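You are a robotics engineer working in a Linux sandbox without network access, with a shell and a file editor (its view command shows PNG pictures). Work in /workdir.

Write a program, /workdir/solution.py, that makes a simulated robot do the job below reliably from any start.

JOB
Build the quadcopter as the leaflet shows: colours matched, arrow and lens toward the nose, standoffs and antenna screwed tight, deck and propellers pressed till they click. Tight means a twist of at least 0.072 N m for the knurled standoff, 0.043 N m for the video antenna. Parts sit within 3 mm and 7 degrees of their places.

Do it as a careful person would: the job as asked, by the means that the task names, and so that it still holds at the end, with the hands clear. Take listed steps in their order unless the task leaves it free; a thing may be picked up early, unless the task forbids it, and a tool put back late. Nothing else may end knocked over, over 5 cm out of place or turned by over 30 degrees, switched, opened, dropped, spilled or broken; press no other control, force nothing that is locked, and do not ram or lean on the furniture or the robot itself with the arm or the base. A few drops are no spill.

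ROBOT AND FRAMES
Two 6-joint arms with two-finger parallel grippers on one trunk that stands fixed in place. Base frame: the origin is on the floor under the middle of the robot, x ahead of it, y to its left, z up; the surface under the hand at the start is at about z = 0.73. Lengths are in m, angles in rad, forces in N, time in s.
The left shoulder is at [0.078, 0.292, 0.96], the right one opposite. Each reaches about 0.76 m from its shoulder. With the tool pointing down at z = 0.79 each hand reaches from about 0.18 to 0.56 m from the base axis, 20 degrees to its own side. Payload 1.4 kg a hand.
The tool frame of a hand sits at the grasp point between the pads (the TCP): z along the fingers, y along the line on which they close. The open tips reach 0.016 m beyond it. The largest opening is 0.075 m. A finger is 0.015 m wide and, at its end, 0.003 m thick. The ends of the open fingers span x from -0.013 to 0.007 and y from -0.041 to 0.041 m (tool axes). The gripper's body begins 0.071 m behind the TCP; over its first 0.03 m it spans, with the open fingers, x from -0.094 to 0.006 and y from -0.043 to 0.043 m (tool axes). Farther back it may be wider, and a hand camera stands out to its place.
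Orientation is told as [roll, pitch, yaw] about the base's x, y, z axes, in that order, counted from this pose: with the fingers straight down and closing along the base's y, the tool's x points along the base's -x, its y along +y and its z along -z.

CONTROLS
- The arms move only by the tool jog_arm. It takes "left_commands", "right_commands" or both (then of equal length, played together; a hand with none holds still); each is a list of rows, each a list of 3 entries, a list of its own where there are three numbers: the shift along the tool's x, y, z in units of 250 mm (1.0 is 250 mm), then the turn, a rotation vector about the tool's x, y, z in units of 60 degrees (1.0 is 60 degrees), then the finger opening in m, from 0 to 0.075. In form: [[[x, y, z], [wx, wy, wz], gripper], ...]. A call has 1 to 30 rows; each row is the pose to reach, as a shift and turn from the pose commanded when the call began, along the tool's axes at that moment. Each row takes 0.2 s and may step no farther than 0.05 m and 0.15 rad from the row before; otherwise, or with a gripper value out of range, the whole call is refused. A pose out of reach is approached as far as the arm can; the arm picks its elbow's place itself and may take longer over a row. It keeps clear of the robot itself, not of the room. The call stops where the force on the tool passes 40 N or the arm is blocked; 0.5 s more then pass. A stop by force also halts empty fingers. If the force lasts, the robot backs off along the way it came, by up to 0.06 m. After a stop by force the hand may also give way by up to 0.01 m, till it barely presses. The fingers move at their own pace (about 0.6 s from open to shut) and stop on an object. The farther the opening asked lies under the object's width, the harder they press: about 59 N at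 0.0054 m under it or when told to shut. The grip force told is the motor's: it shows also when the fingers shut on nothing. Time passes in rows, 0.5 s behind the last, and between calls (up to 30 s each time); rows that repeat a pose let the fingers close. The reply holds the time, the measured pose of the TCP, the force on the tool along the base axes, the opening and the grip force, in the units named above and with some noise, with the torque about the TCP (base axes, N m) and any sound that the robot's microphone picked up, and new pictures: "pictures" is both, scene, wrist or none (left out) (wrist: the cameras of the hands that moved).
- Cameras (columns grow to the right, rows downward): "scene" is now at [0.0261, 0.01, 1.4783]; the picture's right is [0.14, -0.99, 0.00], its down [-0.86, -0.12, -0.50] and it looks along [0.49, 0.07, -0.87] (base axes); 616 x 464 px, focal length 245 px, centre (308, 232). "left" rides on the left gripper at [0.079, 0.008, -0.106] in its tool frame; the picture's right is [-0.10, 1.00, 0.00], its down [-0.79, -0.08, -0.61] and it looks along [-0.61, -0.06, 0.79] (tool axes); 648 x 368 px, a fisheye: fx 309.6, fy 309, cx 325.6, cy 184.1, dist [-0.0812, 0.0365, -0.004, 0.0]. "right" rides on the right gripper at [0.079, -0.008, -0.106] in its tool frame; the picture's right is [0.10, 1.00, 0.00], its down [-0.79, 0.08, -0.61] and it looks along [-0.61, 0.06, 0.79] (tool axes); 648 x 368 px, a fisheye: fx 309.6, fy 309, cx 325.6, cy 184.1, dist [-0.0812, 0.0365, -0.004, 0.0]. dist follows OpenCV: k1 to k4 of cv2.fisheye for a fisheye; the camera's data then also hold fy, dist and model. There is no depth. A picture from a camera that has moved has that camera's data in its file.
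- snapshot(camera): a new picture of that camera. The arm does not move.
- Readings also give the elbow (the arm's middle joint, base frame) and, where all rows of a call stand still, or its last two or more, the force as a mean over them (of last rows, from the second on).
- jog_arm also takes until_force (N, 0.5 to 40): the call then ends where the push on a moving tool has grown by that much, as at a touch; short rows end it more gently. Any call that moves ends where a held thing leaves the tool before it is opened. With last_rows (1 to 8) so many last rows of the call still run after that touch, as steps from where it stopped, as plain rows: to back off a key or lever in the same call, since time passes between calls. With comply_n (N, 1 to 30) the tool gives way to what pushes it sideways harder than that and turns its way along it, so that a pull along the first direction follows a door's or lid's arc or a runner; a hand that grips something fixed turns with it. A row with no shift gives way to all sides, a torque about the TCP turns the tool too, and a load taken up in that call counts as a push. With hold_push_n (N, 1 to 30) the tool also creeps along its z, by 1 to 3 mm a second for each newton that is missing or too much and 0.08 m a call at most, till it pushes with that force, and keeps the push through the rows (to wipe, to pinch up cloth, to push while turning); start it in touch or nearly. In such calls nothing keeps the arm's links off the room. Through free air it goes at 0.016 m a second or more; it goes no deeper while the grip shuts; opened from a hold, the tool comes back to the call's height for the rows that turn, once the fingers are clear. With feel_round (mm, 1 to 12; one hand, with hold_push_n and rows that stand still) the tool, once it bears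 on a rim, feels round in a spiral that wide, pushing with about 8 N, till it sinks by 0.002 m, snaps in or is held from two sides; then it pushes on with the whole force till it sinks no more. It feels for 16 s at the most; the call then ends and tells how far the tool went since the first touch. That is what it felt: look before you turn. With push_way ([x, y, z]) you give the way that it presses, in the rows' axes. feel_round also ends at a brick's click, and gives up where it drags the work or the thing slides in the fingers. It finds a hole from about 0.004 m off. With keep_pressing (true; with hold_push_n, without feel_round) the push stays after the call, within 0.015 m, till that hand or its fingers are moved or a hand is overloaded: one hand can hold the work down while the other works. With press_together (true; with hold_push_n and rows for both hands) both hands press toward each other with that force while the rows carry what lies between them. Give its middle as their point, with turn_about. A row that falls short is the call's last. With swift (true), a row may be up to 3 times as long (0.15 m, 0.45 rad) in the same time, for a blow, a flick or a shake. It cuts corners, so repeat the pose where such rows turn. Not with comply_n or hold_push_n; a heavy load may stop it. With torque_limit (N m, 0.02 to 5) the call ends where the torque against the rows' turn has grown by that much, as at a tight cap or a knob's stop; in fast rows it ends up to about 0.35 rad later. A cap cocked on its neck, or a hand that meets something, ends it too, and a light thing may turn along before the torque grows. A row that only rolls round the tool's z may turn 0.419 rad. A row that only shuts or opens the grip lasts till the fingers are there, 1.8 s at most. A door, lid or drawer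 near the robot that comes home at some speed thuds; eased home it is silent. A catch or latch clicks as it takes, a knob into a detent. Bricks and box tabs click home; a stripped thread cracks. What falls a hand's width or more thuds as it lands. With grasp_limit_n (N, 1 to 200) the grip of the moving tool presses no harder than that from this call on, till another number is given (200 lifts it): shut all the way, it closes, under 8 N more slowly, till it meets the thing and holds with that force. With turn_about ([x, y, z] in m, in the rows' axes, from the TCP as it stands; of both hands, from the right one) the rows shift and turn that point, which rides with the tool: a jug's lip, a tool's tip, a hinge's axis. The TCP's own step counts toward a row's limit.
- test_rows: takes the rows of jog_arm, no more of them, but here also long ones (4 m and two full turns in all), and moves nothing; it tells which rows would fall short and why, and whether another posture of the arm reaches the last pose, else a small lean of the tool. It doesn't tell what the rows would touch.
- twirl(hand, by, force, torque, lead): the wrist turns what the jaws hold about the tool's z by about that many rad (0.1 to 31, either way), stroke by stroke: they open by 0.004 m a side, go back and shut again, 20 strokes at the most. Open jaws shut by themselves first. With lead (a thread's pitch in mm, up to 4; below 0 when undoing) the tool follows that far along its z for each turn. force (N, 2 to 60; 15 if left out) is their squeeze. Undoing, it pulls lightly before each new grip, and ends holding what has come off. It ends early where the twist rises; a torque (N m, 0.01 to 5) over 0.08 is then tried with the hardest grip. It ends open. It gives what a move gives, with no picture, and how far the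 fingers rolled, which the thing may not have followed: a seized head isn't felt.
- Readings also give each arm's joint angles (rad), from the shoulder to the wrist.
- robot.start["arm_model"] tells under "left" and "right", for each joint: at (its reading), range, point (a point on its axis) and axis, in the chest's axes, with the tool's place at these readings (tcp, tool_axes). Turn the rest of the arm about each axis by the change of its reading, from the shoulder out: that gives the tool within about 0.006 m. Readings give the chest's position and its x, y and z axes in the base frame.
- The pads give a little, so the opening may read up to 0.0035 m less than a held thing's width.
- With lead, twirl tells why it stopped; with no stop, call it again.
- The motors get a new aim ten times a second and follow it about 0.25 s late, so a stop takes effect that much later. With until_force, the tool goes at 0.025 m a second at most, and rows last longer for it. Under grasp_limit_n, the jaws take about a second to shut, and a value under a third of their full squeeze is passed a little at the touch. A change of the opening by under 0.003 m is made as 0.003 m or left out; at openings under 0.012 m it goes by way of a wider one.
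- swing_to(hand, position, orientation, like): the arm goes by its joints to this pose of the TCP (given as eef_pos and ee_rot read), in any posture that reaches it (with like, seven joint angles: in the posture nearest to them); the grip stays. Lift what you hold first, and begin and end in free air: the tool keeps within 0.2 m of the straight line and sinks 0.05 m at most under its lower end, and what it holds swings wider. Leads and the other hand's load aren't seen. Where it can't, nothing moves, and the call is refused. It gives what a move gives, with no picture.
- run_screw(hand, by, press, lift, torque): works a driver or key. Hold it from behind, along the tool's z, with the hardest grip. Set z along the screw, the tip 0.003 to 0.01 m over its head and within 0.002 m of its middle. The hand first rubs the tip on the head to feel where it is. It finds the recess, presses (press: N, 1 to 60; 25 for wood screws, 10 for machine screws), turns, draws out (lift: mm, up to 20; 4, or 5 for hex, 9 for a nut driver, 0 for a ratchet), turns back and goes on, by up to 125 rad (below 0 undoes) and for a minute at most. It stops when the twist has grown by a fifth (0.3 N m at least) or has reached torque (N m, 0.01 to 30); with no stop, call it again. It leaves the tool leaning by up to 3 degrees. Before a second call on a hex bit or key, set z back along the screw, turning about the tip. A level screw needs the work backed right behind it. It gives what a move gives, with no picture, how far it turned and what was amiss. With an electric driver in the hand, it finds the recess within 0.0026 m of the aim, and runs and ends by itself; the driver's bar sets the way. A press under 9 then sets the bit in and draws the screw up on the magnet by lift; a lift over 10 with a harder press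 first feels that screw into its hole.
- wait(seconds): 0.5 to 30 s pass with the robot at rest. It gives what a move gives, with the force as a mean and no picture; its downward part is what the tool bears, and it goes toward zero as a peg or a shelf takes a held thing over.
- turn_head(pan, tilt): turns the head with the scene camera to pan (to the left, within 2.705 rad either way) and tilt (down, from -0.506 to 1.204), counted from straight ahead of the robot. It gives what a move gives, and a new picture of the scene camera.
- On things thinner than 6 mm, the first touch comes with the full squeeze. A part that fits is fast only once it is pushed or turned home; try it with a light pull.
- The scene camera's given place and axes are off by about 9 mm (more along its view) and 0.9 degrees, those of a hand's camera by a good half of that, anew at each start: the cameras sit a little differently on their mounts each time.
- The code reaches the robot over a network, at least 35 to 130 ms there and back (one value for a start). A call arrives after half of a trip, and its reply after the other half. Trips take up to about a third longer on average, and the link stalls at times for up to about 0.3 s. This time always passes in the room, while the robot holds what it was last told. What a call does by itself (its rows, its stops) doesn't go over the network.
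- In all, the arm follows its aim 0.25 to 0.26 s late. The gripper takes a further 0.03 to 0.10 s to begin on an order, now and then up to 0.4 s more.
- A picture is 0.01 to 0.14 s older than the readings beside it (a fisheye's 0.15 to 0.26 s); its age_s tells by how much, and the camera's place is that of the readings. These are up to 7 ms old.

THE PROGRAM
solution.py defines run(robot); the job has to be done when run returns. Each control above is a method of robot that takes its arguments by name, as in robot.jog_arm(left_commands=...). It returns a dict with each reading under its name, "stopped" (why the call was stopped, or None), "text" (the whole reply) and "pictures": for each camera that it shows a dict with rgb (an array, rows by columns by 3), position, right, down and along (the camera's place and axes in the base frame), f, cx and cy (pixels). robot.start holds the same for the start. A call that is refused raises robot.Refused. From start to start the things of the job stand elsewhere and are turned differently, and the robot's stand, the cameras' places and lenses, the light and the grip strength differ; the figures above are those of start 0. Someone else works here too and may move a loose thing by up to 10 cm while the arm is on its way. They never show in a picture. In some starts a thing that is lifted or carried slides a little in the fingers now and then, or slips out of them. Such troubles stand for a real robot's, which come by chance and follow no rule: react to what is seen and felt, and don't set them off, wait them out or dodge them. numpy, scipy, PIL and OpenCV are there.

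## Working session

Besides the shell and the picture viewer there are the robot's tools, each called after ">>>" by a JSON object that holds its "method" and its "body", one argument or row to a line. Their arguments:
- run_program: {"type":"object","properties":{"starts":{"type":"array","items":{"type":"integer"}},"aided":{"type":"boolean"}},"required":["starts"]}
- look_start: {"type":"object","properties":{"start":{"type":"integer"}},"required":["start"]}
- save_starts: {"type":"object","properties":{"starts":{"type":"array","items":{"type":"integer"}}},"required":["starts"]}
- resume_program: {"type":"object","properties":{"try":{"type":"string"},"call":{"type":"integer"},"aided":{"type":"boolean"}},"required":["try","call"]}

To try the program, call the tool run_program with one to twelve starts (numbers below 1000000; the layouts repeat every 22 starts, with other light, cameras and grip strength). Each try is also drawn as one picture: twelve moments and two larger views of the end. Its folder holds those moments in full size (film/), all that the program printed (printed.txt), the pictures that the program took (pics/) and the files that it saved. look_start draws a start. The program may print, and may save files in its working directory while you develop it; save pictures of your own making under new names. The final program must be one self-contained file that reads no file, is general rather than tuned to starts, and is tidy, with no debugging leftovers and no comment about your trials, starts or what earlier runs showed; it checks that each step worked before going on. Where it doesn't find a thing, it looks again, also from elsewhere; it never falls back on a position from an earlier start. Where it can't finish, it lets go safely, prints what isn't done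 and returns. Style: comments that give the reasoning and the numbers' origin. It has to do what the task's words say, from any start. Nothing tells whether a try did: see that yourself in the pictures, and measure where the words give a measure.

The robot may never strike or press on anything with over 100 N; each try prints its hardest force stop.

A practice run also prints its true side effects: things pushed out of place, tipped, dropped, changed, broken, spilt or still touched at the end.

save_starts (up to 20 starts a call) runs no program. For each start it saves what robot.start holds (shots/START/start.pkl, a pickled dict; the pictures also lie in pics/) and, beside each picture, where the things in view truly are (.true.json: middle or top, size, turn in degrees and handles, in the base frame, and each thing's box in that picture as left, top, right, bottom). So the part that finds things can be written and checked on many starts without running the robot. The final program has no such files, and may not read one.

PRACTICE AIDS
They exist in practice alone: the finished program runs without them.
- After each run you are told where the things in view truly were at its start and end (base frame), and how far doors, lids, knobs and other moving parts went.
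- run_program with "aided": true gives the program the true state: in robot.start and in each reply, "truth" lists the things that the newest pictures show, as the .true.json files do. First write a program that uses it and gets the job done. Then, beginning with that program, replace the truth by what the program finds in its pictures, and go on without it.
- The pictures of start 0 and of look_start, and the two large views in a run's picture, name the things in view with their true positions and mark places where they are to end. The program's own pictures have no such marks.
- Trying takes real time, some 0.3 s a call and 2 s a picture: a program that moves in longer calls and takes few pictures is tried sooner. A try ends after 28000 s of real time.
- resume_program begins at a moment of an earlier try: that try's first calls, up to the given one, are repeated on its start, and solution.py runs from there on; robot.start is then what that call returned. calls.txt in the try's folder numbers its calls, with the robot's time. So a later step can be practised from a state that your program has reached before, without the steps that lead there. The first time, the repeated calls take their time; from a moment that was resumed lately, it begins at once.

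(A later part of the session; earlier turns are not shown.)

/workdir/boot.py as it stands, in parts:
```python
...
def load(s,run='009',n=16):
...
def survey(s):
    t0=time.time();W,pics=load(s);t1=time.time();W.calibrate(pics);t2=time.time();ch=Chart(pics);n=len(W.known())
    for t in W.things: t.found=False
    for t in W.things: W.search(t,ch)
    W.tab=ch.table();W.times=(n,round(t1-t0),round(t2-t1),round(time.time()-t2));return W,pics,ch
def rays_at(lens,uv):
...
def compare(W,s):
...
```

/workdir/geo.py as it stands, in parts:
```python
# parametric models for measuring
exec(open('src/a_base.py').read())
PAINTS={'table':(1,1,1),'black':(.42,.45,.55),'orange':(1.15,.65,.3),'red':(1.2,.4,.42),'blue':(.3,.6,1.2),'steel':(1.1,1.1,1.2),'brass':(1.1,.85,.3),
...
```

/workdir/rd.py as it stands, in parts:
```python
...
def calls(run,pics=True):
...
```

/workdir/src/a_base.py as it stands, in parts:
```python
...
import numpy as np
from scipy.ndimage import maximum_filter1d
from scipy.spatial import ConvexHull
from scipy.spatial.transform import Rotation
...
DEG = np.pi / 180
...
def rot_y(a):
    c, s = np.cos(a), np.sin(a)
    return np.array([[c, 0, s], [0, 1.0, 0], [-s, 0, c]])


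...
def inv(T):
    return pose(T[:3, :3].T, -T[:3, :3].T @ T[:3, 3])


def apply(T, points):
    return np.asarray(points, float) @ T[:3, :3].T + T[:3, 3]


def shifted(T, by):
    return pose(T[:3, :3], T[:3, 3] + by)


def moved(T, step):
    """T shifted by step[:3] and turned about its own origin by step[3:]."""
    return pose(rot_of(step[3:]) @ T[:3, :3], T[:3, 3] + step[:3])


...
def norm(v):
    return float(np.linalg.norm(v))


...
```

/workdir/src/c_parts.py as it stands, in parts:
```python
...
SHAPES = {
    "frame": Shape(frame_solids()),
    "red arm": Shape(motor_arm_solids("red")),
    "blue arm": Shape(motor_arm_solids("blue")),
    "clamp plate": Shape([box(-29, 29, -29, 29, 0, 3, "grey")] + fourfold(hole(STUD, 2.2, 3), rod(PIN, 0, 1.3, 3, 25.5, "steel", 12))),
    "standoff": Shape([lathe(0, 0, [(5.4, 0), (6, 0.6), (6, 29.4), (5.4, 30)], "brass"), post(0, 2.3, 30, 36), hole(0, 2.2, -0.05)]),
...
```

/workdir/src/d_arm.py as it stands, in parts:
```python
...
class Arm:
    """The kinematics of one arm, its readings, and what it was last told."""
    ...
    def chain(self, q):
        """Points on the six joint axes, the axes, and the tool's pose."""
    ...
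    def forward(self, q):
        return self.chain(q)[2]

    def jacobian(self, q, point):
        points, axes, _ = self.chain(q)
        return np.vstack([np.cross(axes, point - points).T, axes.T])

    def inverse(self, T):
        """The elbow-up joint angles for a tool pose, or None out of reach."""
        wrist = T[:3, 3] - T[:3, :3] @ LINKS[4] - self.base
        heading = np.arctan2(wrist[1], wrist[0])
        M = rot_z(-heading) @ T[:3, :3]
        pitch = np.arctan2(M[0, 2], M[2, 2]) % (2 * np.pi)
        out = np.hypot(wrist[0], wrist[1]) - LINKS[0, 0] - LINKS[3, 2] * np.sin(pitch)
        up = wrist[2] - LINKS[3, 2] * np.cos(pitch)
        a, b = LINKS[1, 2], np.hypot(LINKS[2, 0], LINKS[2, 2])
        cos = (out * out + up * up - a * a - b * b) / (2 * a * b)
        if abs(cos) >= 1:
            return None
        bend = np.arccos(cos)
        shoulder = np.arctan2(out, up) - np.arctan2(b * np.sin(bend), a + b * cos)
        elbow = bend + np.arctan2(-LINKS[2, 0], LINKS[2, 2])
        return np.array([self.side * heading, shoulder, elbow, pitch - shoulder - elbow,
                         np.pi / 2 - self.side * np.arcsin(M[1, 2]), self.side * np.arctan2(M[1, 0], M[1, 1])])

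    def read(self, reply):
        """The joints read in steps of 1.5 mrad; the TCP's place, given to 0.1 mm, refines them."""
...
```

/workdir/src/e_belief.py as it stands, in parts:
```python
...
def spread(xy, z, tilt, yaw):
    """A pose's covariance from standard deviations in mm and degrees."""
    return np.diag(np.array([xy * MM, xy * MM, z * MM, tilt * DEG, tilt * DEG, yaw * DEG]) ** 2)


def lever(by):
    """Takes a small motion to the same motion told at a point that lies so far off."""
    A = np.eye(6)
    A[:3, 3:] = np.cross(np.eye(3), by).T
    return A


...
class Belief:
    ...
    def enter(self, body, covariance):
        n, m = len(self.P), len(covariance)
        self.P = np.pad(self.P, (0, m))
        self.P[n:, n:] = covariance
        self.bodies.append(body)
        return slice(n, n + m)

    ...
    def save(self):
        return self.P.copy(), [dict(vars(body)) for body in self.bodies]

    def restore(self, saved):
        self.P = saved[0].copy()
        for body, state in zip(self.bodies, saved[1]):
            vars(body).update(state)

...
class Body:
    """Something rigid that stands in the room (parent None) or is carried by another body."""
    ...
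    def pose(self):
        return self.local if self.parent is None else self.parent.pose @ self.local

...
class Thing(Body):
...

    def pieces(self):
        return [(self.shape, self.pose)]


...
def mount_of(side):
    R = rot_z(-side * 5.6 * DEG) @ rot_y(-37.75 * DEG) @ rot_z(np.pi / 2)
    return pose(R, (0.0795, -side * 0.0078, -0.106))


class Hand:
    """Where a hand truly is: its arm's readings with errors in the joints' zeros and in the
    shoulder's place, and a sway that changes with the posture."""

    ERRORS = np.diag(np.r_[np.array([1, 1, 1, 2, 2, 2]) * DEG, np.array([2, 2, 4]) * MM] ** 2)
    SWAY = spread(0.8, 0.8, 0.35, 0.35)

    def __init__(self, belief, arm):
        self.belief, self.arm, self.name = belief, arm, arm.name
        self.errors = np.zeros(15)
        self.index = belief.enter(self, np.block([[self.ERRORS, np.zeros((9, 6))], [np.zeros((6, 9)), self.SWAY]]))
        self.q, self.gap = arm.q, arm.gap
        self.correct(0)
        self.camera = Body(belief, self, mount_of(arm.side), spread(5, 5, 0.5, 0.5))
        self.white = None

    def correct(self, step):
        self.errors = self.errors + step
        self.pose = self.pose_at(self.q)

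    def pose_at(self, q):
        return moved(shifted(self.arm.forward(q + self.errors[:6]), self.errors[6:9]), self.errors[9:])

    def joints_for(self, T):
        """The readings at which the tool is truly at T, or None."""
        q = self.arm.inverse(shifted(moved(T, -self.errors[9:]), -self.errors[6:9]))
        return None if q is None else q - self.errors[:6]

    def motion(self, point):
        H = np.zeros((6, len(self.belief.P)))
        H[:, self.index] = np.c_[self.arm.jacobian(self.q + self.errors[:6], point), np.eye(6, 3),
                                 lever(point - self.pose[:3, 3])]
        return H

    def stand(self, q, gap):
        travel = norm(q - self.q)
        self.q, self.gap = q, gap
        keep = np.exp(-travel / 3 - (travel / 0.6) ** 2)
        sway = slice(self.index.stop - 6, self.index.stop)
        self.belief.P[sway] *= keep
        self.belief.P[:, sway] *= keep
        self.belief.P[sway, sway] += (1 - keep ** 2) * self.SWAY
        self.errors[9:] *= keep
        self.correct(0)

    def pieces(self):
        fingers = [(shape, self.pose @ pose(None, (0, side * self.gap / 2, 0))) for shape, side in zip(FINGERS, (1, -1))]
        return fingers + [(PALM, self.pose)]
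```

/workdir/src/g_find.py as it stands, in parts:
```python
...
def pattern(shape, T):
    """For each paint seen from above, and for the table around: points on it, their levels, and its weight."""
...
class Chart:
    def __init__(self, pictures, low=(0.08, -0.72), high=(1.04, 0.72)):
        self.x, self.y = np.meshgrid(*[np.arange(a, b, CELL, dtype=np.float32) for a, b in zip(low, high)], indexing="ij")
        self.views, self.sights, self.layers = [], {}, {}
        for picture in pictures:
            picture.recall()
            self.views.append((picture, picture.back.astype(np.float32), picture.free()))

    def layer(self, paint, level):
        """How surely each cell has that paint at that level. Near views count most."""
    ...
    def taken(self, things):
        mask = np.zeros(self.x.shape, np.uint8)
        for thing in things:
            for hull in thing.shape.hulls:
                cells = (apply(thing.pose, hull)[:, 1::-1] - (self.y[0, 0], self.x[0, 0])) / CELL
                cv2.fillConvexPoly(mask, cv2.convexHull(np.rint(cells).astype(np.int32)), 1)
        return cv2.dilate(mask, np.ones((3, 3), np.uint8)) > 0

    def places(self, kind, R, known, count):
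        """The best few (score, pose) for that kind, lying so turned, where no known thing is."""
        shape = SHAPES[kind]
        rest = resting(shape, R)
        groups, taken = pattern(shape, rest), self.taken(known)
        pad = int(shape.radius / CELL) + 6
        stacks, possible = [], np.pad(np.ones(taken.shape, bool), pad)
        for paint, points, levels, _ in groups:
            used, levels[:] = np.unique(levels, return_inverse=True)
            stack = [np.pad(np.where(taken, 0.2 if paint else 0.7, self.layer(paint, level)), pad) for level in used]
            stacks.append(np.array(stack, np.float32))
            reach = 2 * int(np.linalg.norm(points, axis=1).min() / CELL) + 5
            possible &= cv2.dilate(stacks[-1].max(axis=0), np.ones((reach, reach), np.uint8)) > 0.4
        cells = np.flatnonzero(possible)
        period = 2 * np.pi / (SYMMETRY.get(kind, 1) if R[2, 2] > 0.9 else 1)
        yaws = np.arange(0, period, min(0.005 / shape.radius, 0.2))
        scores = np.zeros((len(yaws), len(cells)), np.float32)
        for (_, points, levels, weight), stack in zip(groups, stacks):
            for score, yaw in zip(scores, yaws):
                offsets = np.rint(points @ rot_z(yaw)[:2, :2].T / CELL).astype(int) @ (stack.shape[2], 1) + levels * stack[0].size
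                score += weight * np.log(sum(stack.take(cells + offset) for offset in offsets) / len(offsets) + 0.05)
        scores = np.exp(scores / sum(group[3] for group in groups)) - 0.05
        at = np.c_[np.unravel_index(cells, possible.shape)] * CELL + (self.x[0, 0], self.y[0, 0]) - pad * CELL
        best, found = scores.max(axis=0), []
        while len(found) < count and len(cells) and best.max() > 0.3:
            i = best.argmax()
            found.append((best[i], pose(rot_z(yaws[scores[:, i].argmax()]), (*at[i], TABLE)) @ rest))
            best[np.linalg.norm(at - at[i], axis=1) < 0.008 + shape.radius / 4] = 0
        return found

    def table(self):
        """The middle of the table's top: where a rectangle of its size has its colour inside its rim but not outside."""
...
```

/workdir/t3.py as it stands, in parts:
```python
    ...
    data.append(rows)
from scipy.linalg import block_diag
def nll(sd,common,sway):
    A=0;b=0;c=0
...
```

```bash
cd /workdir && python3 - <<'E'
s=open('src/e_belief.py').read()
a=s.index('class Hand:');b=s.index('    def pieces(self):\n        fingers')
s=s[:a]+'''class Hand:
    """Where a hand truly is. Its arm's readings leave out the joints' zeros, how they bend under
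    the arm's weight, the shoulder's true place, and a little sway that changes with the posture.
    The sizes of these come from comparing pictures of known things with the readings."""

    BENDING = np.array([0.0009, 0.003, 0.017, 0.010])  # rad for each N m, joints 2 to 5
    DOUBT = np.diag(np.r_[np.array([0.4, 0.4, 0.4, 2, 1.5, 2]) * DEG, 0.0003, 0.001, 0.008, 0.008] ** 2)
    SWAY = spread(0.6, 0.6, 0.2, 0.2)

    def __init__(self, belief, arm):
        self.belief, self.arm, self.name = belief, arm, arm.name
        self.shoulder = Body(belief, None, pose(rot_y(-0.016), arm.base), spread(5, 4, 0.15, 0))
        self.errors = np.r_[np.zeros(6), self.BENDING, np.zeros(6)]
        self.index = belief.enter(self, block_diag(self.DOUBT, self.SWAY))
        self.q, self.gap = arm.q, arm.gap
        self.correct(0)
        self.camera = Body(belief, self, mount_of(arm.side), spread(4, 4, 0.4, 0.4))
        self.white = None

    def correct(self, step):
        self.errors = self.errors + step
        self.pose = self.pose_at(self.q)

    def slack(self, q):
        """How the errors change the joint angles."""
        return np.c_[np.eye(6), np.diag(self.arm.loads(q))[:, 1:5]]

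    def pose_at(self, q):
        T = self.arm.forward(q + self.slack(q) @ self.errors[:10])
        return moved(self.shoulder.local @ shifted(T, -self.arm.base), self.errors[10:])

    def joints_for(self, T):
        """The readings at which the tool is truly at T, or None."""
        q = self.arm.inverse(shifted(inv(self.shoulder.local) @ moved(T, -self.errors[10:]), self.arm.base))
        return None if q is None else q - self.slack(q) @ self.errors[:10]

    def motion(self, point):
        H, slack = self.shoulder.motion(point), self.slack(self.q)
        H[:, self.index] = np.c_[self.arm.jacobian(self.q + slack @ self.errors[:10], point) @ slack,
                                 lever(point - self.pose[:3, 3])]
        return H

    def stand(self, q, gap):
        travel = norm(q - self.q)
        self.q, self.gap = q, gap
        keep = np.exp(-travel / 3 - (travel / 0.6) ** 2)
        sway = slice(self.index.stop - 6, self.index.stop)
        self.belief.P[sway] *= keep
        self.belief.P[:, sway] *= keep
        self.belief.P[sway, sway] += (1 - keep ** 2) * self.SWAY
        self.correct(np.r_[np.zeros(10), (keep - 1) * self.errors[10:]])

'''+s[b:]
open('src/e_belief.py','w').write(s)
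s=open('src/a_base.py').read()
s=s.replace('from scipy.ndimage import maximum_filter1d\n','from scipy.linalg import block_diag\n')
open('src/a_base.py','w').write(s)
s=open('src/d_arm.py').read()
s=s.replace('''    def inverse(self, T):''','''    def loads(self, q):
        """Roughly, the torques of the arm's weight, taken to sit at the elbow, the wrist and the hand."""
        points, axes, T = self.chain(q)
        arms = np.array([points[2], points[3], points[4], apply(T, (-0.03, 0, -0.1))])[None] - points[:, None]
        moments = (np.triu(np.ones((6, 4)), -1)[[0, 1, 2, 3, 4, 4]] * (12.3, 4.9, 3.9, 6.9))[..., None] * arms
        return moments[..., 0].sum(axis=1) * axes[:, 1] - moments[..., 1].sum(axis=1) * axes[:, 0]

    def inverse(self, T):''')
open('src/d_arm.py','w').write(s)

s=open('src/g_find.py').read()
s=s.replace('''        groups, taken = pattern(shape, rest), self.taken(known)
''','''        groups, taken = pattern(shape, rest), self.taken(known)
        main = max(groups[1:], key=lambda group: group[3])[0]
''')
s=s.replace('''            stack = [np.pad(np.where(taken, 0.2 if paint else 0.7, self.layer(paint, level)), pad) for level in used]
            stacks.append(np.array(stack, np.float32))
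''','''            if paint:
                stack = [np.where(taken | self.beyond, 0.2, self.layer(paint, level)) for level in used]
            else:
                stack = [np.where(taken | self.beyond, 0.6, np.minimum(self.layer(0, 0), 1.1 - self.layer(main, 0)))]
            stacks.append(np.pad(np.array(stack, np.float32), ((0, 0), (pad, pad), (pad, pad))))
''')
s=s.replace('''        self.views, self.sights, self.layers = [], {}, {}
''','''        self.views, self.sights, self.layers = [], {}, {}
        self.beyond = np.zeros(self.x.shape, bool)
''')
s=s.replace('''    def places(self, kind''','''    def bound(self, table):
        reach = SHAPES["table"].high + 0.005
        self.beyond = (np.abs(self.x - table[0]) > reach[0]) | (np.abs(self.y - table[1]) > reach[1])

    def places(self, kind''')
open('src/g_find.py','w').write(s)
s=open('boot.py').read()
s=s.replace("    for t in W.things: t.found=False\n","    W.tab=ch.table();ch.bound(W.tab)\n    for t in W.things: t.found=False\n").replace("    W.tab=ch.table();W.times","    W.times")
open('boot.py','w').write(s)
E
cat > t2.py <<'E'
exec(open('boot.py').read())
for s in map(int,sys.argv[1:]):
    W,pics,ch=survey(s);print(s,W.times,W.tab[:2],compare(W,s),flush=True)
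    pickle.dump((W.belief.save()[0],[{k:v for k,v in vars(b).items() if k in('local','errors','found','quality')} for b in W.belief.bodies],W.tab),open(f'v/w{s}.pkl','wb'))
E
cat >> boot.py <<'E'
def reload(s):
    W,pics=load(s);P,st,W.tab=pickle.load(open(f'v/w{s}.pkl','rb'));W.belief.restore((P,st));return W,pics
E
./py -c "
exec(open('dev.py').read());a=Arm('left',calls('007_start0',False)[0][2]);print(a.loads(np.array([.02,.03,1.89,1.21,1.57,1.25])))"
time (./py t2.py 44 45 46 47 48 49 & ./py t2.py 57 58 59 60 61 62; wait)
```

```text
[-0.    4.14  3.92 -0.02  0.09 -0.  ]
44 (6, 1, 5, 16) [0.53 0.08] fraf 0.69, reda 0.73, reda 0.67, blua 0.73, blua 0.71, redp 0.82, redp 0.86, blup 0.84, blup 0.83, decd 0.62, flic 0.76, powb 0.57, recr 0.86, battery MISSING, anta 0.73, stas 0.76, stas 0.69, stas 0.67, stas 0.58, clap 0.81, stas 0.88, barb 0.59, racr 0.81, nosc 0.78
57 (8, 1, 5, 16) [0.58 0.07] fraf 0.74, reda 0.73, reda 0.73, blua 0.75, blua 0.71, redp 0.81, redp 0.86, blup 0.86, blup 0.86, decd 0.67, flic 0.71, powb 0.64, recr 0.81, battery MISSING, anta 0.75, stas 0.71, stas 0.78, stas 0.70, stas 0.57, clap 0.69, stas 0.88, barb 0.57, racr 0.89, nosc 0.77
45 (8, 2, 5, 18) [ 0.51 -0.02] fraf 0.68, reda 0.65, reda 0.65, blua 0.72, blua 0.73, redp 0.92, redp 0.92, blup 0.80, blup 0.93, decd 0.54, flic 0.76, powb 0.63, recr 0.77, battery MISSING, anta 0.70, stas 0.63, stas 0.60, stas 0.60, stas 0.52, clap 0.65, stas 0.90, barb 0.78, racr 0.76, nosc 0.71 OFF 9/13
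58 (8, 2, 6, 18) [0.54 0.03] fraf 0.69, reda 0.72, reda 0.72, blua 0.73, blua 0.69, redp 0.90, redp 0.87, blup 0.83, blup 0.84, decd 0.67, flic 0.77 OFF 13/0, powb 0.64 OFF 13/1, recr 0.74 OFF 12/1, batb 0.89, anta 0.78, stas 0.78, stas 0.70, stas 0.57, stas 0.55, clap 0.66, stas 0.81, barb 0.68, racr 0.80, nosc 0.75 OFF 12/0
46 (6, 1, 5, 14) [ 0.51 -0.03] fraf 0.72 OFF 13/-0, reda 0.63, reda 0.60, blua 0.73, blua 0.67, redp 0.91, redp 0.73, blup 0.89, blup 0.79, decd 0.59, flight controller MISSING, power board MISSING, recr 0.78, batb 0.83 OFF 13/-1, anta 0.76, stas 0.74, stas 0.75, stas 0.67, stas 0.54, clamp plate MISSING, stas 0.89, barb 0.70, racr 0.75, nosc 0.77
59 (7, 1, 5, 14) [ 0.52 -0.07] fraf 0.66, reda 0.72, reda 0.65, blua 0.78, blua 0.73, redp 0.91, redp 0.88, blup 0.87, blup 0.69, decd 0.65, flic 0.76, power board MISSING, recr 0.84 OFF 8/6, battery MISSING, anta 0.65, stas 0.68, stas 0.60, stas 0.60, stas 0.58, clap 0.56, stas 0.83, barb 0.68, racr 0.78, nosc 0.77
47 (7, 1, 4, 14) [0.52 0.02] fraf 0.68, reda 0.66, reda 0.65, blua 0.68, blua 0.65, redp 0.90, redp 0.82, blup 0.90, blup 0.89, decd 0.69, flic 0.74, powb 0.69, recr 0.72, battery MISSING, anta 0.75, stas 0.67, stas 0.61, stas 0.58, stas 0.53, clap 0.73, stas 0.83, barb 0.59, racr 0.75, nosc 0.73
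60 (7, 1, 5, 14) [0.53 0.03] fraf 0.69, reda 0.79, reda 0.68, blua 0.79, blua 0.79, redp 0.83, redp 0.91, blup 0.89, blup 0.80, decd 0.61, flic 0.63, powb 0.68, recr 0.65, batb 0.92, anta 0.76, stas 0.70, stas 0.74, stas 0.63, stas 0.61, clamp plate MISSING, stas 0.88, barb 0.63, racr 0.81, nose camera MISSING
48 (5, 1, 5, 12) [0.52 0.07] fraf 0.69, reda 0.71 OFF 14/-1, reda 0.71 OFF 14/-1, blua 0.84, blua 0.70 OFF 19/-1, redp 0.91, redp 0.86 OFF 14/-2, blup 0.83 OFF 19/-2, blup 0.89 OFF 23/-2, decd 0.65, flic 0.75, powb 0.64, recr 0.84, battery MISSING, anta 0.76, stas 0.68, stas 0.61, stas 0.54, standoff MISSING, clap 0.72, stas 0.85, barb 0.72, racr 0.90, nosc 0.80
61 (8, 1, 5, 14) [0.54 0.08] fraf 0.67, reda 0.77, reda 0.71, blua 0.72, blua 0.71, redp 0.81, redp 0.88, blup 0.85, blup 0.91, decd 0.65, flic 0.75, powb 0.56, receiver MISSING, battery MISSING, anta 0.70, stas 0.64, stas 0.66, stas 0.57, stas 0.55, clap 0.69, stas 0.83, barb 0.60, racr 0.86, nosc 0.81
49 (8, 1, 4, 14) [ 0.53 -0.02] fraf 0.70, reda 0.67, reda 0.67, blua 0.69, blua 0.67, redp 0.90, redp 0.90, blup 0.75, blup 0.83, decd 0.67, flic 0.75, powb 0.55, recr 0.57 OFF 4/27, battery MISSING, anta 0.73, stas 0.63, stas 0.63, stas 0.62, stas 0.61, clap 0.69, stas 0.73, barb 0.71, racr 0.73, nosc 0.66 OFF 5/-16
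62 (7, 1, 5, 14) [ 0.53 -0.02] fraf 0.71, reda 0.74, reda 0.69, blua 0.69, blua 0.68, redp 0.88, redp 0.91, blup 0.89, blup 0.85, decd 0.65, flic 0.75, powb 0.66, recr 0.82, battery MISSING, anta 0.75, stas 0.71, stas 0.64, stas 0.63, stas 0.62, clap 0.64, stas 0.84, barb 0.74, racr 0.77, nosc 0.72
real	2m7.864s
user	3m38.845s
sys	0m23.086s
```

```bash
cd /workdir && ls && wc -l src/*.py
```

```text
boot.py
crop.py
dev.py
ex1.py
ex2.py
ex3.py
ex4.py
fing.py
fitp.py
geo.py
grid.py
kerr.py
kin0.py
learn.py
learn2.py
lib0.py
lst.py
meas.py
mont.py
pics
py
rd.py
rec.py
runs
shots
solution.py
src
start0
t.py
t2.py
t3.py
v
   91 src/a_base.py
   27 src/b_paint.py
  100 src/b_solid.py
  110 src/c_parts.py
  118 src/d_arm.py
  180 src/e_belief.py
  261 src/f_see.py
  232 src/g_find.py
   89 src/j_drive.py
 1208 total
```

```bash
cd /workdir && cat src/a_base.py src/b_paint.py src/b_solid.py src/c_parts.py
```

```text
import cv2
import numpy as np
from scipy.linalg import block_diag
from scipy.spatial import ConvexHull
from scipy.spatial.transform import Rotation

MM = 1e-3
DEG = np.pi / 180
UP = np.array([0.0, 0.0, 1.0])


# ---------------------------------------------------------------------------
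# Poses are 4 x 4 matrices, in metres.
# ---------------------------------------------------------------------------

def rot_x(a):
    c, s = np.cos(a), np.sin(a)
    return np.array([[1.0, 0, 0], [0, c, -s], [0, s, c]])


def rot_y(a):
    c, s = np.cos(a), np.sin(a)
    return np.array([[c, 0, s], [0, 1.0, 0], [-s, 0, c]])


def rot_z(a):
    c, s = np.cos(a), np.sin(a)
    return np.array([[c, -s, 0], [s, c, 0], [0, 0, 1.0]])


def rot_of(vector):
    return cv2.Rodrigues(np.asarray(vector, float))[0]


def vector_of(R):
    return Rotation.from_matrix(R).as_rotvec()


def pose(R=None, p=(0, 0, 0)):
    T = np.eye(4)
    if R is not None:
        T[:3, :3] = R
    T[:3, 3] = p
    return T


def inv(T):
    return pose(T[:3, :3].T, -T[:3, :3].T @ T[:3, 3])


def apply(T, points):
    return np.asarray(points, float) @ T[:3, :3].T + T[:3, 3]


def shifted(T, by):
    return pose(T[:3, :3], T[:3, 3] + by)


def moved(T, step):
    """T shifted by step[:3] and turned about its own origin by step[3:]."""
    return pose(rot_of(step[3:]) @ T[:3, :3], T[:3, 3] + step[:3])


def step_between(A, B):
    """The step that moved() needs to get from A to B."""
    return np.r_[B[:3, 3] - A[:3, 3], vector_of(B[:3, :3] @ A[:3, :3].T)]


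def norm(v):
    return float(np.linalg.norm(v))


def unit(v):
    return v / np.maximum(np.linalg.norm(v, axis=-1, keepdims=True), 1e-12)


def wrap(a):
    return (a + np.pi) % (2 * np.pi) - np.pi


def yaw_of(T):
    return np.arctan2(T[1, 0] - T[0, 1], T[0, 0] + T[1, 1])


def angle_between(a, b):
    return float(np.arctan2(norm(np.cross(a, b)), np.dot(a, b)))


def swing(a, b):
    """The least rotation that takes the direction a to b."""
    return rot_of(unit(np.cross(a, b)) * angle_between(a, b))


# ---------------------------------------------------------------------------
# Colours relative to the table's: log brightness of upper and of side faces and
# its spread; hue as red - green and green - blue, and its spread along and across.
# ---------------------------------------------------------------------------

PAINTS = {
    "table": (0.05, -0.25, 0.10, 0.000, 0.000, 0.020, 0.020),
    "black": (-0.78, -1.00, 0.22, -0.024, -0.090, 0.045, 0.030),
    "orange": (-0.41, -0.69, 0.28, 0.440, 0.240, 0.140, 0.040),
    "red": (-0.47, -0.80, 0.22, 0.660, -0.005, 0.180, 0.035),
    "blue": (-0.33, -0.67, 0.20, -0.220, -0.590, 0.140, 0.030),
    "steel": (-0.05, -0.30, 0.35, -0.020, -0.090, 0.070, 0.090),
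    "brass": (-0.30, -0.55, 0.28, 0.140, 0.330, 0.110, 0.030),
    "grey": (-0.10, -0.30, 0.10, -0.047, -0.110, 0.022, 0.014),
    "green": (-0.60, -0.70, 0.20, -0.290, 0.185, 0.110, 0.060),
    "purple": (-0.28, -0.50, 0.22, 0.090, -0.500, 0.170, 0.025),
    "white": (0.36, -0.18, 0.14, -0.036, -0.080, 0.024, 0.014),
    "yellow": (-0.10, -0.35, 0.18, 0.150, 0.550, 0.100, 0.020),
    "teal": (-0.35, -0.60, 0.22, -0.400, 0.000, 0.130, 0.040),
    "hole": (-1.00, -1.50, 0.30, -0.010, -0.030, 0.050, 0.035),
    "finger": (-0.85, -1.05, 0.28, -0.025, -0.070, 0.040, 0.020),
    "slate": (-0.45, -0.68, 0.22, -0.045, -0.010, 0.060, 0.060),
    "label": (0.34, 0.00, 0.22, -0.024, -0.080, 0.060, 0.035),
}
PAINT_NO = {name: i for i, name in enumerate(PAINTS)}


# ---------------------------------------------------------------------------
# Shapes: unions of convex solids, given in mm, that rays can be cast at.
# ---------------------------------------------------------------------------

def prism(outline, z0, z1, paint):
    return np.array([(x, y, z) for z in (z0, z1) for x, y in outline], float), paint


def box(x0, x1, y0, y1, z0, z1, paint):
    return prism([(x0, y0), (x1, y0), (x1, y1), (x0, y1)], z0, z1, paint)


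def lathe(x, y, profile, paint, n=16):
    """An upright round solid from (radius, z) pairs, as wide on average as the true circle."""
    a = np.arange(n) * 2 * np.pi / n
    k = np.pi / n / np.sin(np.pi / n)
    return np.array([(x + k * r * np.cos(t), y + k * r * np.sin(t), z) for r, z in profile for t in a]), paint


def rod(x, y, r, z0, z1, paint, n=16):
    return lathe(x, y, [(r, z0), (r, z1)], paint, n)


def turned(solid, R, shift=(0, 0, 0)):
    return solid[0] @ R.T + shift, solid[1]


def fence(x, y0, y1, wall, z0, z1, paint):
    """Four walls round the floor from -x to x and from y0 to y1."""
    return [box(-x - wall, -x, y0 - wall, y1 + wall, z0, z1, paint),
            box(x, x + wall, y0 - wall, y1 + wall, z0, z1, paint),
            box(-x, x, y0 - wall, y0, z0, z1, paint), box(-x, x, y1, y1 + wall, z0, z1, paint)]


class Shape:
    """Planes for ray casting, and points along the edges for fitting to pictures."""

    def __init__(self, solids, spacing=1.2):
        self.solids = solids
        faces, ends, sides, part, first = [], [], [], [], 0
        for points, _ in solids:
            hull = ConvexHull(points)
            eq = hull.equations
            face = (np.abs(eq[:, None] - eq[None]).max(axis=2) < 1e-5).argmax(axis=1)
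            faces.append(eq[np.unique(face)] * [1, 1, 1, MM])
            for i, others in enumerate(hull.neighbors):
                for k, j in enumerate(others):
                    if i < j and face[i] != face[j]:
                        a, b = np.delete(hull.simplices[i], k)
                        n = int(np.ceil(norm(points[a] - points[b]) / spacing - 0.2))
                        ends += [(first + a, first + b)] * n
                        sides += [(eq[i, :3], eq[j, :3])] * n
                        part += list((np.arange(n) + 0.5) / max(n, 1))
            first += len(points)
        self.corners = np.vstack([p for p, _ in solids]) * MM
        self.ends, self.part, self.sides = np.array(ends), np.array(part)[:, None], np.array(sides)
        # Any share of the points, taken by rank, lies evenly along the edges.
        self.spacing, self.rank = spacing * MM, np.arange(len(ends)) * 0.618034 % 1
        a, b = self.corners[self.ends[:, 0]], self.corners[self.ends[:, 1]]
        self.points, self.tangents = a + (b - a) * self.part, unit(b - a)
        self.sharp = (self.sides[:, 0] * self.sides[:, 1]).sum(axis=1) < np.cos(50 * DEG)
        self.faces = faces
        owner = np.repeat(np.arange(len(solids)), [len(p) for p, _ in solids])
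        self.hulls = [np.vstack([self.corners[owner == k], self.points[(owner[self.ends[:, 0]] == k) & (self.rank < 0.06)]])
                      for k in range(len(solids))]
        self.paint = np.array([PAINT_NO[c] for _, c in solids])
        self.middles = np.array([(p.min(axis=0) + p.max(axis=0)) / 2 for p, _ in solids]) * MM
        self.radii = np.array([np.linalg.norm(p * MM - m, axis=1).max() for (p, _), m in zip(solids, self.middles)])
        self.low, self.high = self.corners.min(axis=0), self.corners.max(axis=0)
        self.middle = (self.low + self.high) / 2
        self.radius = np.linalg.norm(self.corners - self.middle, axis=1).max()

    def cast(self, origin, rays, depth, paint, normal, R):
        """Enters the hits that are nearer than depth; R turns the normals into the caller's axes."""
        to = self.middles - origin
        along = rays @ to.T
        near = (along ** 2 > (to ** 2).sum(axis=1) - self.radii ** 2) & (along > -self.radii)
        for k in np.flatnonzero(near.any(axis=0)):
            i = np.flatnonzero(near[:, k])
            planes = self.faces[k]
            slope = rays[i] @ planes[:, :3].T
            t = -(planes[:, :3] @ origin + planes[:, 3]) / np.where(slope == 0, 1e-12, slope)
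            enter = np.where(slope < 0, t, -np.inf)
            face = enter.argmax(axis=1)
            enter = enter.max(axis=1)
            hit = (enter < np.where(slope < 0, np.inf, t).min(axis=1)) & (enter > 0) & (enter < depth[i])
            i = i[hit]
            depth[i], paint[i], normal[i] = enter[hit], self.paint[k], planes[face[hit], :3] @ R.T


def cast(things, origin, rays):
    """Depth, paint and normal of what the rays hit first among things, a list of (shape, pose)."""
    depth, paint, normal = np.full(len(rays), 9.0), np.zeros(len(rays), int), np.zeros((len(rays), 3))
    for shape, T in things:
        to = apply(T, shape.middle) - origin
        if ((rays @ to) ** 2 > to @ to - shape.radius ** 2).any():
            shape.cast(apply(inv(T), origin), rays @ T[:3, :3], depth, paint, normal, T[:3, :3])
    return depth, paint, normal


# ---------------------------------------------------------------------------
# The things of the job, measured in close pictures (mm). Each has z up as it
# is built in; the frame's nose, the arrow and the lens point along y.
# ---------------------------------------------------------------------------

DIAGONALS = [np.pi / 4 + k * np.pi / 2 for k in range(4)]
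PATCHES = ["red", "blue", "red", "blue"]
STUD, PEG, PIN, MOTOR = 33.94, 16.97, 18.38, 127.3  # from the frame's middle, along a diagonal
BED = 14.3  # the frame's upper face


def fourfold(*solids):
    return [turned(solid, rot_z(a)) for a in DIAGONALS for solid in solids]


def post(x, r, z0, z1, paint="steel"):
    return lathe(x, 0, [(r, z0), (r, z1 - 1), (r - 1, z1)], paint, 12)


def hole(x, r, z):
    return rod(x, 0, r, z, z + 0.05, "hole", 12)


def frame_solids():
    body = [(s * x, t * y) for s in (1, -1) for t in (1, -1) for x, y in ((32, 34), (18, 42.5))]
    solids = [prism(body, BED - 3, BED, "black"), box(-18, 18, -88, 78, BED - 3, BED, "black")]
    solids += [turned(box(10, 38.2, -6.15, 6.15, BED, BED + 0.1, paint), rot_z(a))
               for a, paint in zip(DIAGONALS, PATCHES)]
    solids += fourfold(post(STUD, 2, BED, BED + 16.5), post(PEG, 1.6, BED, BED + 6.3),
                       rod(34.5, 0, 5.7, 0, BED - 3, "hole"))
    solids += [box(-11.6, 11.6, y - 4.7, y + 4.7, 0, BED - 3, "hole") for y in (64, -72)]
    solids += fence(12, 49, 73, 2.5, BED, BED + 9, "orange")[:3] + [box(-12, 12, 73, 75.5, BED, BED + 4.3, "orange")]
    solids += fence(14, -63, -45, 2.5, BED, BED + 8, "orange")
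    return solids + [rod(0, -79, 6, BED, BED + 4, "brass"), rod(0, -79, 2.7, BED + 4, BED + 10, "brass", 12)]


def motor_arm_solids(paint):
    """Along x, with the origin where the frame's middle will be."""
    top = BED + 5.2
    return [box(11, MOTOR, -7.95, 7.95, BED, top, "black"), rod(MOTOR, 0, 14.9, BED - 0.3, top - 0.3, "black", 24),
            rod(MOTOR, 0, 13.4, top - 0.3, 24, "hole", 24),
            lathe(MOTOR, 0, [(13.7, 24), (13.7, 37), (11.5, 39.1)], paint, 24), post(MOTOR, 2, 39.1, 47),
            box(71.9, 84.2, -8.4, 8.4, BED - 0.45, top + 0.45, paint), hole(PEG, 2.2, top), hole(STUD, 2.2, top),
            lathe(MOTOR, 0, [(8.5, -0.3), (11.1, BED - 0.3)], "hole")]


def propeller_solids(paint, twist):
    blade = np.array([(x, s * w, 3.44 + s * w * twist + d) for x, w in ((5.6, 4.1), (27.7, 8), (50, 5.9), (62, 1.95))
                      for s in (1, -1) for d in (-0.6, 0.6)]), paint
    return [lathe(0, 0, [(6.55, 0), (6.55, 12), (5.6, 15.2), (3.1, 17.3)], paint), blade, turned(blade, rot_z(np.pi))]


def battery_solids():
    e = 1.6
    body = [(s * (15 - a), t * (30 - b), z) for s in (1, -1) for t in (1, -1)
            for a, b, d in ((0, e, e), (e, 0, e), (e, e, 0)) for z in (d, 27.3 - d)]
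    return [(np.array(body), "black"), box(-11.2, 11.2, -23.4, 23.4, 27.3, 27.4, "label")]


def finger_solids(side):
    """One finger in the tool's axes, with its pad at y = 0."""
    kink = [(-25.8, 0.6, -9), (-25.8, 3.6, -9), (6, 0.5, -9), (6, 6.5, -9)]
    tip = [(x, y, z) for x, z in ((-7.4, 16), (4.5, 16), (6, 14)) for y in (0.4, 2.7)]
    back = [(-48, 0.9, -39.2), (-48, 11, -39.2), (-48, 2.4, -60), (-48, 22, -60)]
    root = [(5.7, 0.7, -60), (6.8, 22.9, -51), (6, 25.8, -60)]
    slide = [(x, y, z) for x, z in ((-62, -47), (-95, -54), (-95, -66), (-48, -66)) for y in (0, 20)]
    return [turned((np.array(points, float) * [1, side, 1], "finger"), rot_y(0.5 * DEG), (0.3, 0, 0))
            for points in (tip + kink, kink + back + root, back + slide)]


SHAPES = {
    "frame": Shape(frame_solids()),
    "red arm": Shape(motor_arm_solids("red")),
    "blue arm": Shape(motor_arm_solids("blue")),
    "clamp plate": Shape([box(-29, 29, -29, 29, 0, 3, "grey")] + fourfold(hole(STUD, 2.2, 3), rod(PIN, 0, 1.3, 3, 25.5, "steel", 12))),
    "standoff": Shape([lathe(0, 0, [(5.4, 0), (6, 0.6), (6, 29.4), (5.4, 30)], "brass"), post(0, 2.3, 30, 36), hole(0, 2.2, -0.05)]),
    "power board": Shape([box(-18, 18, -18, 18, 0, 7.4, "slate"), box(-18, 18, -18, 18, 7.4, 8.8, "green")] + fourfold(hole(PIN, 1.75, 8.8))),
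    "flight controller": Shape([box(-18, 18, -18, 18, 0, 11.5, "purple"), box(-3.5, 3.5, -15, 1, 11.5, 11.6, "label"),
                                prism([(-9.8, 1), (9.8, 1), (0, 15.4)], 11.5, 11.6, "label")] + fourfold(hole(PIN, 1.8, 11.5))),
    "receiver": Shape([box(-13, 13, -8, 8, 0, 19, "yellow")]),
    "nose camera": Shape([box(-11, 11, -11, 11, 0, 22.4, "white"), turned(rod(0, 0, 6.4, 11, 22.3, "hole"), rot_x(-np.pi / 2), (0, 0, 12.5))]),
    "antenna": Shape([rod(0, 0, 6, 0, 10, "brass"), rod(0, 0, 2.2, 10, 50, "black", 12), rod(0, 0, 8, 50, 66, "teal")]),
    "deck": Shape([box(-29, 29, -35, 35, 0, 3, "black")] + fence(15.8, -31, 31, 3, 3, 12.6, "orange") + fourfold(hole(STUD, 2.75, 3))),
    "battery": Shape(battery_solids()),
    "red propeller": Shape(propeller_solids("red", 0.32)),
    "blue propeller": Shape(propeller_solids("blue", -0.32)),
    "bar": Shape([box(-120, 120, -13, 13, 0, 19, "white")], 2.5),
    "stand": Shape([box(-105, 105, -35, 35, 0, 3, "white")] + [box(x - 20, x + 20, -20, 20, 3, 12, "white") for x in (-60, 60)], 2.5),
    "rack": Shape([box(-115, 115, -20, 20, 0, 5, "white")], 2.5),
    "leaflet": Shape([turned(box(0, 1, -210, 210, 0, 297, "white"), rot_y(20 * DEG))], 5),
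    "table": Shape([box(-352, 352, -510, 510, -25, 0, "table")], 8),
}
# The things and their numbers, those that are easiest to tell first.
KINDS = {"frame": 1, "red arm": 2, "blue arm": 2, "red propeller": 2, "blue propeller": 2, "deck": 1,
         "flight controller": 1, "power board": 1, "receiver": 1, "battery": 1, "antenna": 1, "standoff": 4,
         "clamp plate": 1, "stand": 1, "bar": 1, "rack": 1, "nose camera": 1}
FIXED = ("stand", "bar", "rack", "leaflet")
LANDMARKS = ("frame", "red propeller", "blue propeller", "power board", "receiver", "battery")
SYMMETRY = {"clamp plate": 4, "power board": 4, "receiver": 2, "battery": 2, "deck": 2, "red propeller": 2,
            "blue propeller": 2, "standoff": 12, "antenna": 12, "stand": 2, "bar": 2, "rack": 2}
# A motor arm lies on its foot and its root, or with its root on something.
LYING = {"red arm": [rot_y(-8 * DEG)], "blue arm": [rot_y(-8 * DEG)], "standoff": [rot_y(np.pi / 2)]}
LOOKALIKES = {"frame": [rot_z(np.pi)], "flight controller": [rot_z(k * np.pi / 2) for k in (1, 2, 3)],
              "standoff": [rot_y(np.pi)]}
FINGERS = [Shape(finger_solids(side), 1.5) for side in (1, -1)]
PALM = Shape([box(-94, 6, -43, 43, -84, -66, "finger"), rod(-44, 0, 30, -198, -84, "finger")], 8)
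for _finger in FINGERS:  # only the free ends are true enough to be fitted
    _finger.rank[(_finger.points[:, 2] < -0.05) | (_finger.points[:, 0] < -0.04)] = np.inf
```

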